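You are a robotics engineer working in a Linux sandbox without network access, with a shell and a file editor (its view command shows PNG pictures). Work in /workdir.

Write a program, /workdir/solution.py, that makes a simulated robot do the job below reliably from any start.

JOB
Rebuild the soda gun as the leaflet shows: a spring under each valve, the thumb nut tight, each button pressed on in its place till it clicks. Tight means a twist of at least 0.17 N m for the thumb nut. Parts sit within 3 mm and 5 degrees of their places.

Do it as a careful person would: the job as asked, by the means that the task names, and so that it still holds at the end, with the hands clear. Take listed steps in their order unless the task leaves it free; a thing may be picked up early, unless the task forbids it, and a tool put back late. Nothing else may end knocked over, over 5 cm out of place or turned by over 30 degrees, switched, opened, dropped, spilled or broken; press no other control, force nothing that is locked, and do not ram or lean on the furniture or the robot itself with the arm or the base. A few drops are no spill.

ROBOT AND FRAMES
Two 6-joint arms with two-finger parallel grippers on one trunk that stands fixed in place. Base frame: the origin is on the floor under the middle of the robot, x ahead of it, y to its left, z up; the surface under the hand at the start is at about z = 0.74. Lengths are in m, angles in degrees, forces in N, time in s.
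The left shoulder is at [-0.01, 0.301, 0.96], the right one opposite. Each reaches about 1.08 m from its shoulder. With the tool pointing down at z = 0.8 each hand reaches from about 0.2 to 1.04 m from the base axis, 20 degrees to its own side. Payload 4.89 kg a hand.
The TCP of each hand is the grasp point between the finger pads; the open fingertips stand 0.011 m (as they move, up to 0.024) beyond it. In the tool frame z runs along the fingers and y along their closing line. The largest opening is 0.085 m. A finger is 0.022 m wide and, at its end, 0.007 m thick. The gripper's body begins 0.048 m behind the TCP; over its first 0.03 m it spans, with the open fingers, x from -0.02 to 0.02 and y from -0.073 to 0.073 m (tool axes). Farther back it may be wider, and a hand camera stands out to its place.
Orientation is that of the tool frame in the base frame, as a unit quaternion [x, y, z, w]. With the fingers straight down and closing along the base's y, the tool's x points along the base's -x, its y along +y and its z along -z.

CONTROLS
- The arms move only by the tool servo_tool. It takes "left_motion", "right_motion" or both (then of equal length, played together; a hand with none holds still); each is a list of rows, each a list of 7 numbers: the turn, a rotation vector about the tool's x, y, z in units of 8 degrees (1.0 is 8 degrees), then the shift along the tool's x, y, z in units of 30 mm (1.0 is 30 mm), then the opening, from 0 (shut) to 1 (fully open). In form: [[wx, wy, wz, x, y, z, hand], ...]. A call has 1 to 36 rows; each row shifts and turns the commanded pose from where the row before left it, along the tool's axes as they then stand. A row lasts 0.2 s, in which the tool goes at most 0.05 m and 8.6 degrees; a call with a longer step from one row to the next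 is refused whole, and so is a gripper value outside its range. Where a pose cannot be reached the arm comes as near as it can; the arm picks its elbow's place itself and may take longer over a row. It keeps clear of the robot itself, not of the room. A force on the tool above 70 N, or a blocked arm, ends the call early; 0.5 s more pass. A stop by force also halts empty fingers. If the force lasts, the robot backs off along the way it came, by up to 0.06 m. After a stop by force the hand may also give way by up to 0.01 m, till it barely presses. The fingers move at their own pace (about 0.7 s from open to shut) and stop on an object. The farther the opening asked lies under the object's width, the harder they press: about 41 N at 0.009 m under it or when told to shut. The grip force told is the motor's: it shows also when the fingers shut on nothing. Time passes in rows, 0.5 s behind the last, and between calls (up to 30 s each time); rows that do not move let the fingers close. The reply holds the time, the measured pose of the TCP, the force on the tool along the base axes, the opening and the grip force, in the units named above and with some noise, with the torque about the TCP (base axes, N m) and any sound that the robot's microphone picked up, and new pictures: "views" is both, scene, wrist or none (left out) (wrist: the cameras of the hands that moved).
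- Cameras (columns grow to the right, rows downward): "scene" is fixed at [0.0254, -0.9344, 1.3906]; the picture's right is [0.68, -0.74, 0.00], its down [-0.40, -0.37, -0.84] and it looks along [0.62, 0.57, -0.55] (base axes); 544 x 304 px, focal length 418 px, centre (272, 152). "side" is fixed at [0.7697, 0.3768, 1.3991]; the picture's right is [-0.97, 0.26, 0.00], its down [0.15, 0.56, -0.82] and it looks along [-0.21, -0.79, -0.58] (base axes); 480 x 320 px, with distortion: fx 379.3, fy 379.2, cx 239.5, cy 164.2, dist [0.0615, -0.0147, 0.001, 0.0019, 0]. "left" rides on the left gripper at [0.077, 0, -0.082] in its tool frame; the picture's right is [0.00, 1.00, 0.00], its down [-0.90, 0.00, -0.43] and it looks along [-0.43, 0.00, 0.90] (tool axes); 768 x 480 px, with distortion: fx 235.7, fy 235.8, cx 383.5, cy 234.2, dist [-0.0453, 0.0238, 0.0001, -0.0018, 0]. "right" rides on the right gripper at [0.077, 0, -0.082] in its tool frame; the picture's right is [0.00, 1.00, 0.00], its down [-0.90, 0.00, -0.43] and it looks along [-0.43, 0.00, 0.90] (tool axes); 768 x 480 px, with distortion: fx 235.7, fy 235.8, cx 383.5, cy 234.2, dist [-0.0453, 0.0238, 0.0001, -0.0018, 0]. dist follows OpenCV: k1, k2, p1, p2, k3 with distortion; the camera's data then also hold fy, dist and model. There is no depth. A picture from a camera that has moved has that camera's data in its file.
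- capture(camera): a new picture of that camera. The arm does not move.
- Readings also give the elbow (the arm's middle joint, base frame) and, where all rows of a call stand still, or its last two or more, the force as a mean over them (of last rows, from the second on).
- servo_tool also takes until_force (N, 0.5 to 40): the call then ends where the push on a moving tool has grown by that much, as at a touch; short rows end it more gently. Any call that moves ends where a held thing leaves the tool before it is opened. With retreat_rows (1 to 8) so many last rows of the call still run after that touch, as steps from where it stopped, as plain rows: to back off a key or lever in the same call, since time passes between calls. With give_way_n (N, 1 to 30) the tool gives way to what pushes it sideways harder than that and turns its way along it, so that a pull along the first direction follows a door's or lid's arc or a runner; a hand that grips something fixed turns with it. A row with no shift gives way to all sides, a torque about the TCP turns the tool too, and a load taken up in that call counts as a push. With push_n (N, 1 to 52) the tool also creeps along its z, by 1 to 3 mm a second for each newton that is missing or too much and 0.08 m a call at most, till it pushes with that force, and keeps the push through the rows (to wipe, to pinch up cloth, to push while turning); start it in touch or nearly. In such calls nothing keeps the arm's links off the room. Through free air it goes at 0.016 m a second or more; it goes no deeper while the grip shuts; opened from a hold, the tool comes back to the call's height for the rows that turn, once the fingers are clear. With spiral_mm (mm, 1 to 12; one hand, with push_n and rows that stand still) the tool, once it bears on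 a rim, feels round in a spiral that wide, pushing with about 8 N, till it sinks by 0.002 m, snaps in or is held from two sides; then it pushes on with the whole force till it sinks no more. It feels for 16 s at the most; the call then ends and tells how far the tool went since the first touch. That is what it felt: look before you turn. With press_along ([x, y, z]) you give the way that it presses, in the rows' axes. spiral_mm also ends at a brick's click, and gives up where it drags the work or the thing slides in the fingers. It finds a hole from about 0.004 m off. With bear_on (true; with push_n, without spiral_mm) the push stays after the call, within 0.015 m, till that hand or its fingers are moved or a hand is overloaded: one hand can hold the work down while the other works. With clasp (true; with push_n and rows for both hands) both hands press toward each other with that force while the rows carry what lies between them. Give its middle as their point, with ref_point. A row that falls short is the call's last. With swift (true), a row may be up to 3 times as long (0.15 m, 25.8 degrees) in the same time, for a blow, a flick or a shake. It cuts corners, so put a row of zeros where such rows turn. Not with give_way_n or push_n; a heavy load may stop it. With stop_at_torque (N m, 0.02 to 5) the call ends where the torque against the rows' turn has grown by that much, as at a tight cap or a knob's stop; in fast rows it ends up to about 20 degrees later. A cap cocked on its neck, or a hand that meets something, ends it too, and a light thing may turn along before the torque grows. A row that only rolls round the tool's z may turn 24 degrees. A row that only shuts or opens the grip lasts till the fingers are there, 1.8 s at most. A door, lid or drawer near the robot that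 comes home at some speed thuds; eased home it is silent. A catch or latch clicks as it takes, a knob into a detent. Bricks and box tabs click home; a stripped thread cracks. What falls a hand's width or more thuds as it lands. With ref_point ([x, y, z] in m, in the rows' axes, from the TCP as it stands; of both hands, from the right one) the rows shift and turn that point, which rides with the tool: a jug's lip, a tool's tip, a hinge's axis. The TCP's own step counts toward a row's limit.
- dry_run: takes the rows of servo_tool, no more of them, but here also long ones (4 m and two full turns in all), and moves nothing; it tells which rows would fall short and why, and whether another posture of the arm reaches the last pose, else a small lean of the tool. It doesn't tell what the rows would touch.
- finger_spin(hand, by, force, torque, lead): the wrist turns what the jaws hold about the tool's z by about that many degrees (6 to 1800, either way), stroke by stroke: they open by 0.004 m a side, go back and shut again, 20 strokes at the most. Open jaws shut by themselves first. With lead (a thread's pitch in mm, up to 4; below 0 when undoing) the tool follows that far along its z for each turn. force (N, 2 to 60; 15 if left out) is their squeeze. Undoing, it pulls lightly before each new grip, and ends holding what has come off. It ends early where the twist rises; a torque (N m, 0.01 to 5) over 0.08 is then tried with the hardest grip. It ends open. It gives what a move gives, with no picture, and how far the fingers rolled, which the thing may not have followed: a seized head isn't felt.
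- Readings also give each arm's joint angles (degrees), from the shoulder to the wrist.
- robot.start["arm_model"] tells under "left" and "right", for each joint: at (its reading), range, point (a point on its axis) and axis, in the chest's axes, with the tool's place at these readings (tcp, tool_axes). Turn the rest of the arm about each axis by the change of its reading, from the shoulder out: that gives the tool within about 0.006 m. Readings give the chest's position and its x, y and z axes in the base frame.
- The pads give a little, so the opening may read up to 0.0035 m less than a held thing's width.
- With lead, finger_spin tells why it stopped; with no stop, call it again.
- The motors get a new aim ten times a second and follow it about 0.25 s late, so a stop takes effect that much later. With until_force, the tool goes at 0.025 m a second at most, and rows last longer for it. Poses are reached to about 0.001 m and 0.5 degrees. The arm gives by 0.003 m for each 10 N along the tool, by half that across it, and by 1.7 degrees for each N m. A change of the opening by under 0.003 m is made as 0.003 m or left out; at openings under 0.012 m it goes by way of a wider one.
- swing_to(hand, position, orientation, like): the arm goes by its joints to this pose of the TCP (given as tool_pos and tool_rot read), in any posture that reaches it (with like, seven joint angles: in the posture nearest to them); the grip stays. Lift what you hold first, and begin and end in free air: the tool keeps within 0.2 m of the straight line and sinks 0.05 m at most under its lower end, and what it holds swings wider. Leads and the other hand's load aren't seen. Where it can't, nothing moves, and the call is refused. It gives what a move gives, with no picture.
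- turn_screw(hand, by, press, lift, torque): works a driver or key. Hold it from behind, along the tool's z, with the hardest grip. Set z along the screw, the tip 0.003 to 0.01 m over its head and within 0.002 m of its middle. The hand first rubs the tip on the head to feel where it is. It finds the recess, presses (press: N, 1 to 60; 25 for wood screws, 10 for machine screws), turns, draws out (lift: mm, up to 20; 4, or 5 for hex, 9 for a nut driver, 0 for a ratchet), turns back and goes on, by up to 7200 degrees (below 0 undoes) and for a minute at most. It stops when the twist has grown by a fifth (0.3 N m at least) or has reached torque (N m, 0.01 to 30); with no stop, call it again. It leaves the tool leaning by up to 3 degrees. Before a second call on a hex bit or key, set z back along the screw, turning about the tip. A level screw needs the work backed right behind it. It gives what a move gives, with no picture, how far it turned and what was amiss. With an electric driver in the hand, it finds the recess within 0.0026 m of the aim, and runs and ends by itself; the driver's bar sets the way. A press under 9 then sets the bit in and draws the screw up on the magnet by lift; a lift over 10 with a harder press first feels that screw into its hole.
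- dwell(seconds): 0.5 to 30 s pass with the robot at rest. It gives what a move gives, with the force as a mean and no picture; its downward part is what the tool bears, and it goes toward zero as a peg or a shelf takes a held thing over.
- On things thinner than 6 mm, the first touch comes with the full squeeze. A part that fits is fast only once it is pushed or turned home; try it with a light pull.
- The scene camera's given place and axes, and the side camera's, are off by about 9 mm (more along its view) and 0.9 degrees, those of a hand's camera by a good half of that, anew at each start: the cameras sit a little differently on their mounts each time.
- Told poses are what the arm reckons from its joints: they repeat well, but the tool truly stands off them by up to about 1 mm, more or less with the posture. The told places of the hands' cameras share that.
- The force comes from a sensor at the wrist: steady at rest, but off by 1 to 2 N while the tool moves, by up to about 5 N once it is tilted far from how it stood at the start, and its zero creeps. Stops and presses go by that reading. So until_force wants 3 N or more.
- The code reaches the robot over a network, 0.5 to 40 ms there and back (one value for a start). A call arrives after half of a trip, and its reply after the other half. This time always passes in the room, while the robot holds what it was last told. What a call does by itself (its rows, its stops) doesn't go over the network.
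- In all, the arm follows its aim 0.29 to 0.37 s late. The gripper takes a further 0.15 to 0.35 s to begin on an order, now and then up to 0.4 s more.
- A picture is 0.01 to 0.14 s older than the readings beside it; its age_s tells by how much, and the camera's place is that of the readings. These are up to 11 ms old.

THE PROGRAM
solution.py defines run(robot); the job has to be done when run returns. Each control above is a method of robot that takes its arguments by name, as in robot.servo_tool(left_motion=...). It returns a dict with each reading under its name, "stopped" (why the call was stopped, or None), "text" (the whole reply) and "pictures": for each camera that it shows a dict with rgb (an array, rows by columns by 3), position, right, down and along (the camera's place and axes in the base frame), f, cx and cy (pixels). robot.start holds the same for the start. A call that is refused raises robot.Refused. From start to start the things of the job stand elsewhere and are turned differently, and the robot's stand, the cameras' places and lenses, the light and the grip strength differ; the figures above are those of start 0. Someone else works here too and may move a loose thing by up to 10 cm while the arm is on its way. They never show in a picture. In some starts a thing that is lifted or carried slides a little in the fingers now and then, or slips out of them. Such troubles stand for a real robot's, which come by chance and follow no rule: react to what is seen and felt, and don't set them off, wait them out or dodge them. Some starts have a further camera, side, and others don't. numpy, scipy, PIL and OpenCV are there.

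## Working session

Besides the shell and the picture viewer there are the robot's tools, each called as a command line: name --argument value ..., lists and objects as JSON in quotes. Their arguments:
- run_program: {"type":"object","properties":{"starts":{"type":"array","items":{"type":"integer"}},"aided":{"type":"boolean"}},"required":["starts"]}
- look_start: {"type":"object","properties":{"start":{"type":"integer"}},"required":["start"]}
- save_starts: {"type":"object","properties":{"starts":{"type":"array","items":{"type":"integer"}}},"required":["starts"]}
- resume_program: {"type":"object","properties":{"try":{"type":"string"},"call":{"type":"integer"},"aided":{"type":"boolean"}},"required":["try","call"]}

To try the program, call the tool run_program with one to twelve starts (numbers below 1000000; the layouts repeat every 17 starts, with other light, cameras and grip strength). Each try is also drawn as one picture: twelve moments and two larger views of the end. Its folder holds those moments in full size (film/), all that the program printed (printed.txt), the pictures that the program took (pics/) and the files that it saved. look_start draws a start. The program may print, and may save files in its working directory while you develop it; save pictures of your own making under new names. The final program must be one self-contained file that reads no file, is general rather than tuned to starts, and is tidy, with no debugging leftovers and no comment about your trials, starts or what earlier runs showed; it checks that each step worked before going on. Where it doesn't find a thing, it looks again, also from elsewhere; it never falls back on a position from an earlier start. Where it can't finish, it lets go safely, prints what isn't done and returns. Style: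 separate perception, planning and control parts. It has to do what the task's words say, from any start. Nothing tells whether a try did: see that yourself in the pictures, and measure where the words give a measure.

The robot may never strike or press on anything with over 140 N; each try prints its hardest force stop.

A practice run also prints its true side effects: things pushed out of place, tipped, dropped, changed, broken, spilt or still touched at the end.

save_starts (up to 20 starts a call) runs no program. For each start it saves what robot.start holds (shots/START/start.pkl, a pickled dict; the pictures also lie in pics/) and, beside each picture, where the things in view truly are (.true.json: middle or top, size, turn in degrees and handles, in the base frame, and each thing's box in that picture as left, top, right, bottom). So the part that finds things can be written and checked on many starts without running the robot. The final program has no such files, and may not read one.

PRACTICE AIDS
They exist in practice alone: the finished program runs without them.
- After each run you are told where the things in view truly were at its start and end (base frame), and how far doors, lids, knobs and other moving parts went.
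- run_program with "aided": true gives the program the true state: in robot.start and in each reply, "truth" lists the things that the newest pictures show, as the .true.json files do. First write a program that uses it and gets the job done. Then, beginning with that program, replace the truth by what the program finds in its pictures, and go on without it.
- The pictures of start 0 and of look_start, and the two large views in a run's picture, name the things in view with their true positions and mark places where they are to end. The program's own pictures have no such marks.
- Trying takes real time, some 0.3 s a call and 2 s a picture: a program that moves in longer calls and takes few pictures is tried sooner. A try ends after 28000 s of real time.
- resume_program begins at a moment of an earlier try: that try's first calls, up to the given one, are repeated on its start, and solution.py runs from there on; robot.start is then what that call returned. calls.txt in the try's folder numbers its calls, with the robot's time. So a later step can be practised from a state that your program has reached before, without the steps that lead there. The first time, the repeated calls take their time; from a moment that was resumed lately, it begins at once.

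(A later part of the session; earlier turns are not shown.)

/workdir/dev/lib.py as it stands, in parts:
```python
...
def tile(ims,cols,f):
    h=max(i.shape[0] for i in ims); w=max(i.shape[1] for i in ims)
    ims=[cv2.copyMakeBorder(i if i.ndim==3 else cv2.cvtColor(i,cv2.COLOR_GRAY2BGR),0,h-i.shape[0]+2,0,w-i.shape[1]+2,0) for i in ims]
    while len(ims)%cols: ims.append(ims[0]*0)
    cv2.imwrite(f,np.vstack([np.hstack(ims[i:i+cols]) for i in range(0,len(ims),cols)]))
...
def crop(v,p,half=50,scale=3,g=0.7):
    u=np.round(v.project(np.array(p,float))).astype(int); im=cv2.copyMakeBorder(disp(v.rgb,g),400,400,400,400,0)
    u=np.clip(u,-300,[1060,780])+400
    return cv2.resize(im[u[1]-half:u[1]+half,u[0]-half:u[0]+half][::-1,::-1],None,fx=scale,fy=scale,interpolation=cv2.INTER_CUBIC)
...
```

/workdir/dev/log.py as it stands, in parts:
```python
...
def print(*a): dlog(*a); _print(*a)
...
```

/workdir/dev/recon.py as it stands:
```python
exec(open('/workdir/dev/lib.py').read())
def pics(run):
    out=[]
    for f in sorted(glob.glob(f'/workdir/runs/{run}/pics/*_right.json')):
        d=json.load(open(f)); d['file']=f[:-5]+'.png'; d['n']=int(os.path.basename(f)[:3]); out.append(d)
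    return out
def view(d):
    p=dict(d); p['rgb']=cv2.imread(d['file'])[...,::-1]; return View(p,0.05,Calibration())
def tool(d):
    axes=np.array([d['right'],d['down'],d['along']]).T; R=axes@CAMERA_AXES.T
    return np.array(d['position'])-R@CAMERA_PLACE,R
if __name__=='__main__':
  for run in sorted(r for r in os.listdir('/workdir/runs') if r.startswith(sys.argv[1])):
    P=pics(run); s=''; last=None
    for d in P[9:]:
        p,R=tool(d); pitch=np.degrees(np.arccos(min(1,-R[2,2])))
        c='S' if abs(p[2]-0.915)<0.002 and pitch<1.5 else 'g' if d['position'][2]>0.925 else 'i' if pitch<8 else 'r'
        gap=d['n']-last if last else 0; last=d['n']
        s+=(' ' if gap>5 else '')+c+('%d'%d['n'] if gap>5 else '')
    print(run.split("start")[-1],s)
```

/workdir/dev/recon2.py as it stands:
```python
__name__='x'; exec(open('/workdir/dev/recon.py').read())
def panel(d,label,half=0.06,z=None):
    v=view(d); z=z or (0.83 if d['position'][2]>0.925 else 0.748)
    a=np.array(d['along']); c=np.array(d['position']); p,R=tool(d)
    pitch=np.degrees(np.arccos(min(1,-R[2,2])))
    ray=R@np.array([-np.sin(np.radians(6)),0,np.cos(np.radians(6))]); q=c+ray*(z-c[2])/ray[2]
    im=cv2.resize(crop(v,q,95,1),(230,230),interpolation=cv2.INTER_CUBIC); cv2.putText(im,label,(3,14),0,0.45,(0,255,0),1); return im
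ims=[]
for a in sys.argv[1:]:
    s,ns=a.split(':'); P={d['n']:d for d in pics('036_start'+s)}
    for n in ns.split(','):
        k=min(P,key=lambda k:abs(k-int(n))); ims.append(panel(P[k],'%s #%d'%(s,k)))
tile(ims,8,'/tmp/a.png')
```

View /tmp/ends.png

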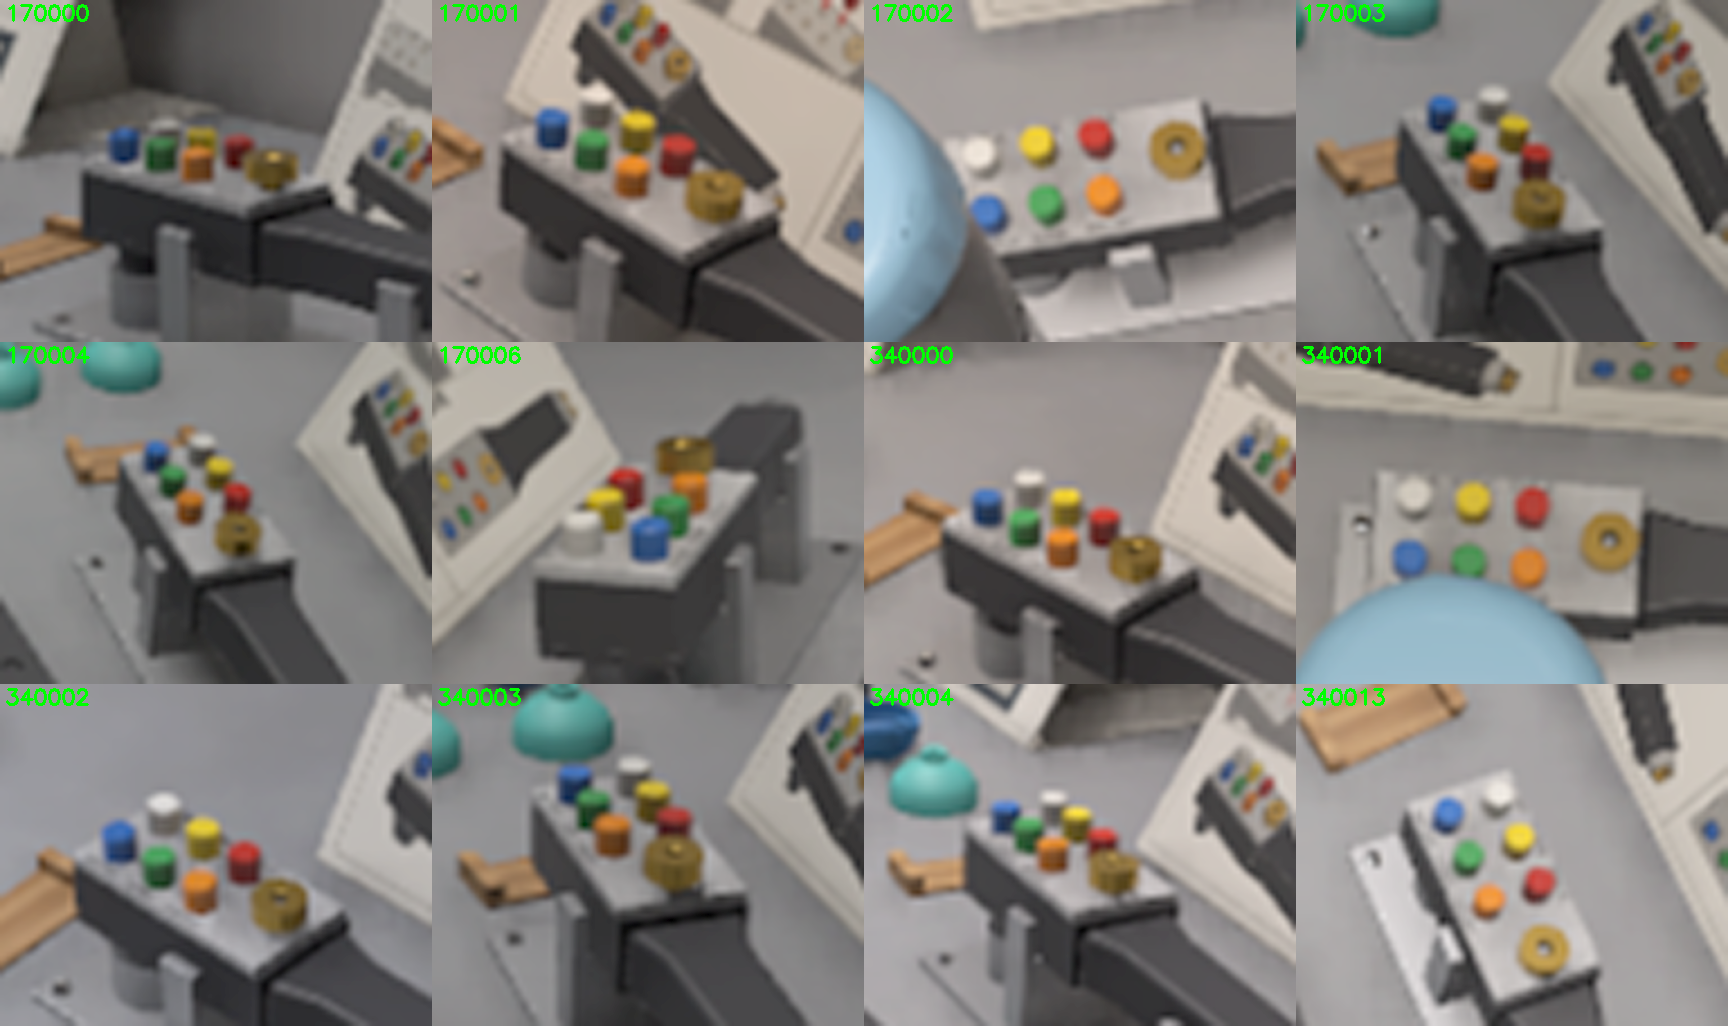

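```bash
cd /workdir; cat > /tmp/r4.py <<'EOF'
__name__='x'; exec(open('/workdir/dev/recon.py').read())
G={'170000':(.69,-.269,127,434),'170001':(.69,-.219,127,234),'170002':(.74,-.169,153,229),'170003':(.69,-.269,149,225),'170004':(.74,-.169,171,315),'170006':(.84,-.219,158,275),'340000':(.69,-.269,127,235),'340001':(.69,-.219,132,239),'340002':(.74,-.169,201,276),'340003':(.69,-.269,128,205),'340004':(.74,-.169,128,207),'340013':(.89,-.319,184,279)}
ims=[]
for s,(x,y,a,b) in G.items():
    P={d['n']:d for d in pics('037_start'+s)}
    for n in (a,b):
        im=cv2.resize(crop(view(P[n]),[x,y,0.825],88,1,0.55),(210,210),interpolation=cv2.INTER_CUBIC); cv2.putText(im,'%s #%d'%(s,n),(3,14),0,0.45,(0,255,0),1); ims.append(im)
tile(ims,8,'/tmp/b.png')
for s in ('170000','170002','170003','170004','170006','340002','340003','340013'):
    out=[]
    for d in pics('037_start'+s)[19:]:
        p,R=tool(d); pitch=np.degrees(np.arccos(min(1,-R[2,2]))); c=d['position']
        if abs(p[2]-0.915)<0.002 and pitch<1.5: continue
        if c[2]>0.925 or pitch>=8: continue
        out.append('%d(%.2f,%.2f)'%(d['n'],c[0],c[1]))
    print(s,' '.join(out))
EOF
python3 /tmp/r4.py
```

```text
170000 51(0.48,-0.49) 64(0.53,-0.49) 78(0.56,-0.63) 90(0.61,-0.20) 102(0.72,-0.53) 115(0.75,-0.53) 129(0.44,-0.15) 143(0.58,-0.09) 156(0.63,-0.16) 168(0.61,-0.13) 192(0.70,-0.18) 215(0.49,-0.55) 235(0.74,-0.18) 281(0.60,-0.18) 300(0.49,-0.55) 321(0.49,-0.55) 373(0.49,-0.52) 394(0.49,-0.55) 414(0.49,-0.55) 436(0.70,-0.11) 449(0.76,-0.66) 470(0.62,-0.56) 488(0.57,-0.45) 506(0.40,-0.50) 523(0.63,-0.52) 541(0.60,-0.52) 558(0.76,-0.37)
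170002 52(0.93,-0.07) 68(0.45,-0.18) 80(0.46,-0.01) 103(0.66,-0.18) 118(0.68,-0.62) 129(0.71,-0.49) 141(0.86,-0.07) 155(0.40,-0.11) 168(0.65,-0.45) 180(0.65,-0.52) 192(0.68,-0.24) 205(0.60,-0.00) 217(0.81,-0.15) 231(0.71,-0.06) 245(0.51,-0.25) 266(0.40,-0.34) 284(0.58,-0.50) 302(0.57,-0.42) 319(0.84,-0.22) 337(0.75,-0.58) 355(0.82,-0.43)
170003 51(0.44,-0.29) 64(0.41,-0.21) 78(0.57,-0.46) 86(0.57,-0.05) 99(0.65,-0.07) 112(0.79,-0.34) 126(0.57,-0.46) 129(0.47,-0.46) 152(0.40,-0.26) 164(0.60,-0.32) 176(0.48,-0.06) 189(0.72,-0.54) 201(0.77,-0.40) 213(0.78,-0.22) 228(0.68,-0.15) 242(0.76,-0.45) 263(0.46,-0.23) 281(0.46,-0.40) 299(0.51,-0.42) 316(0.77,-0.31) 334(0.51,-0.58) 352(0.56,-0.42)
170004 51(0.51,-0.42) 64(0.54,0.01) 75(0.54,0.01) 100(0.58,-0.01) 124(0.67,0.04) 136(0.84,-0.22) 147(0.81,-0.34) 160(0.69,-0.06) 173(0.45,-0.06) 185(0.59,-0.30) 197(0.53,-0.16) 209(0.80,-0.43) 221(0.84,-0.34) 231(0.84,-0.34) 242(0.83,-0.36) 262(0.58,-0.01) 283(0.58,-0.01) 303(0.85,-0.11) 317(0.76,-0.01) 331(0.58,-0.46) 352(0.62,-0.40) 394(0.55,-0.40) 414(0.62,0.01) 434(0.62,0.01) 461(0.43,-0.16) 479(0.84,-0.30) 496(0.58,-0.39) 514(0.57,-0.55) 531(0.44,-0.26)
170006 51(0.92,-0.05) 65(0.56,-0.24) 88(0.67,-0.42) 100(0.62,-0.17) 113(0.74,-0.24) 134(0.73,-0.04) 147(0.90,-0.14) 160(0.97,-0.05) 185(0.56,-0.22) 206(0.56,-0.12) 227(0.64,-0.38) 239(0.84,-0.59) 251(0.77,-0.02) 263(0.93,-0.30) 277(0.82,-0.08) 291(0.58,-0.44) 312(0.63,-0.45) 330(0.78,-0.17) 348(0.76,-0.37) 365(0.75,-0.44) 383(0.52,-0.48) 401(0.78,-0.48)
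340002 52(0.93,-0.07) 61(0.45,-0.17) 75(0.66,-0.18) 87(0.68,-0.61) 101(0.71,-0.48) 112(0.86,-0.07) 124(0.93,-0.07) 181(0.46,-0.01) 204(0.40,-0.10) 216(0.64,-0.45) 228(0.65,-0.51) 240(0.68,-0.23) 252(0.60,0.00) 264(0.80,-0.15) 278(0.71,-0.06) 292(0.51,-0.24) 313(0.40,-0.33) 331(0.58,-0.50) 348(0.57,-0.42) 366(0.83,-0.21) 384(0.75,-0.57) 402(0.82,-0.42)
340003 51(0.44,-0.29) 64(0.41,-0.21) 78(0.57,-0.46) 90(0.57,-0.05) 103(0.65,-0.07) 115(0.79,-0.34) 130(0.39,-0.26) 143(0.60,-0.32) 156(0.48,-0.06) 169(0.72,-0.54) 181(0.76,-0.41) 194(0.78,-0.22) 207(0.68,-0.15) 221(0.76,-0.45) 276(0.76,-0.45) 297(0.46,-0.24) 314(0.38,-0.36) 317(0.42,-0.36) 342(0.51,-0.43) 360(0.77,-0.31) 377(0.51,-0.59) 395(0.56,-0.43)
340013 52(0.62,-0.27) 61(0.68,-0.58) 75(0.78,-0.58) 89(0.81,-0.31) 102(0.82,-0.49) 114(0.81,-0.15) 128(0.62,-0.27) 165(0.54,-0.24) 187(0.73,-0.52) 199(0.77,-0.49) 211(0.76,-0.69) 223(0.79,-0.10) 235(0.97,-0.45) 247(0.97,-0.40) 259(0.59,-0.32) 281(0.88,-0.18) 295(0.87,-0.58) 317(0.61,-0.44) 335(0.97,-0.36) 354(0.97,-0.25) 366(0.59,-0.32) 393(0.94,-0.57) 410(0.69,-0.52) 428(0.66,-0.40)
```

View /tmp/b.png

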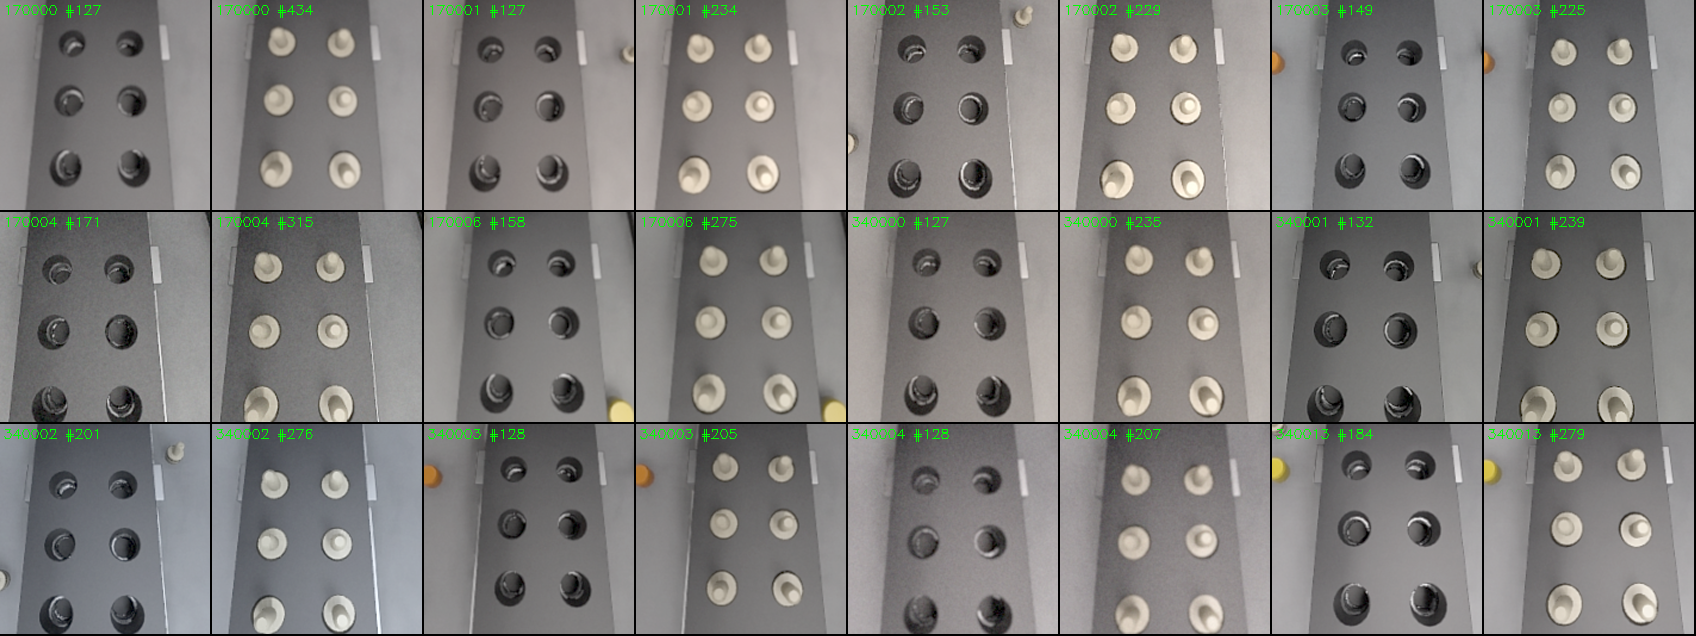

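```bash
cd /workdir; sed -i "s/'036_start'+s/'037_start'+s/; s/(230,230)/(200,200)/" dev/recon2.py; python3 dev/recon2.py 170000:168,179,192,235,281,321,373,414 170004:64,75,221,231,242,262,352,394 170003:78,126,129 170006:113 340002:52,124,181 340013:128 340003:221,232,276,314,317 340013:52,165,259
```

```text
(no output)
```

View /tmp/a.png

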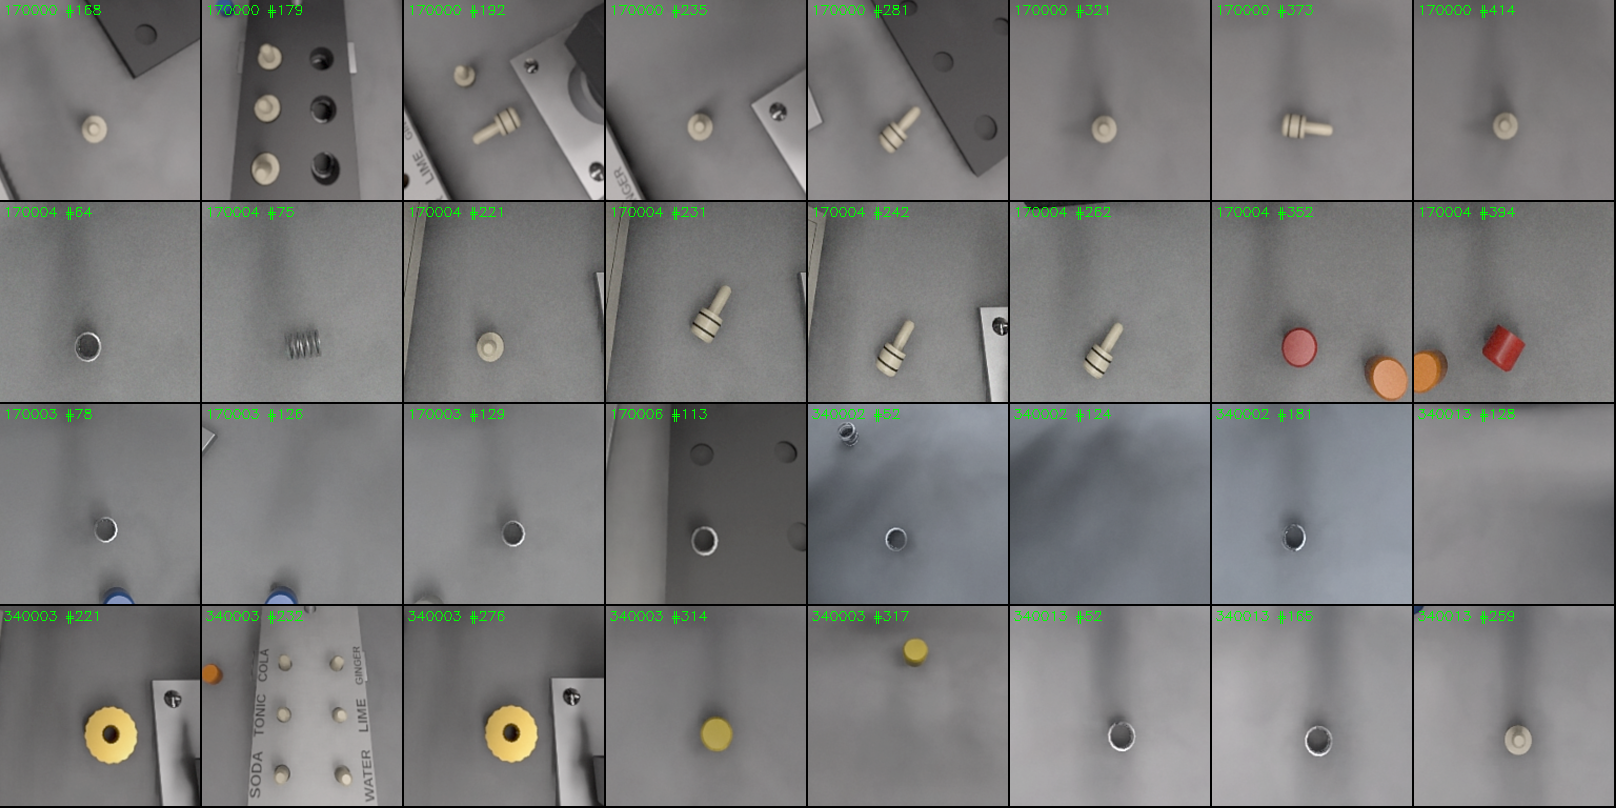

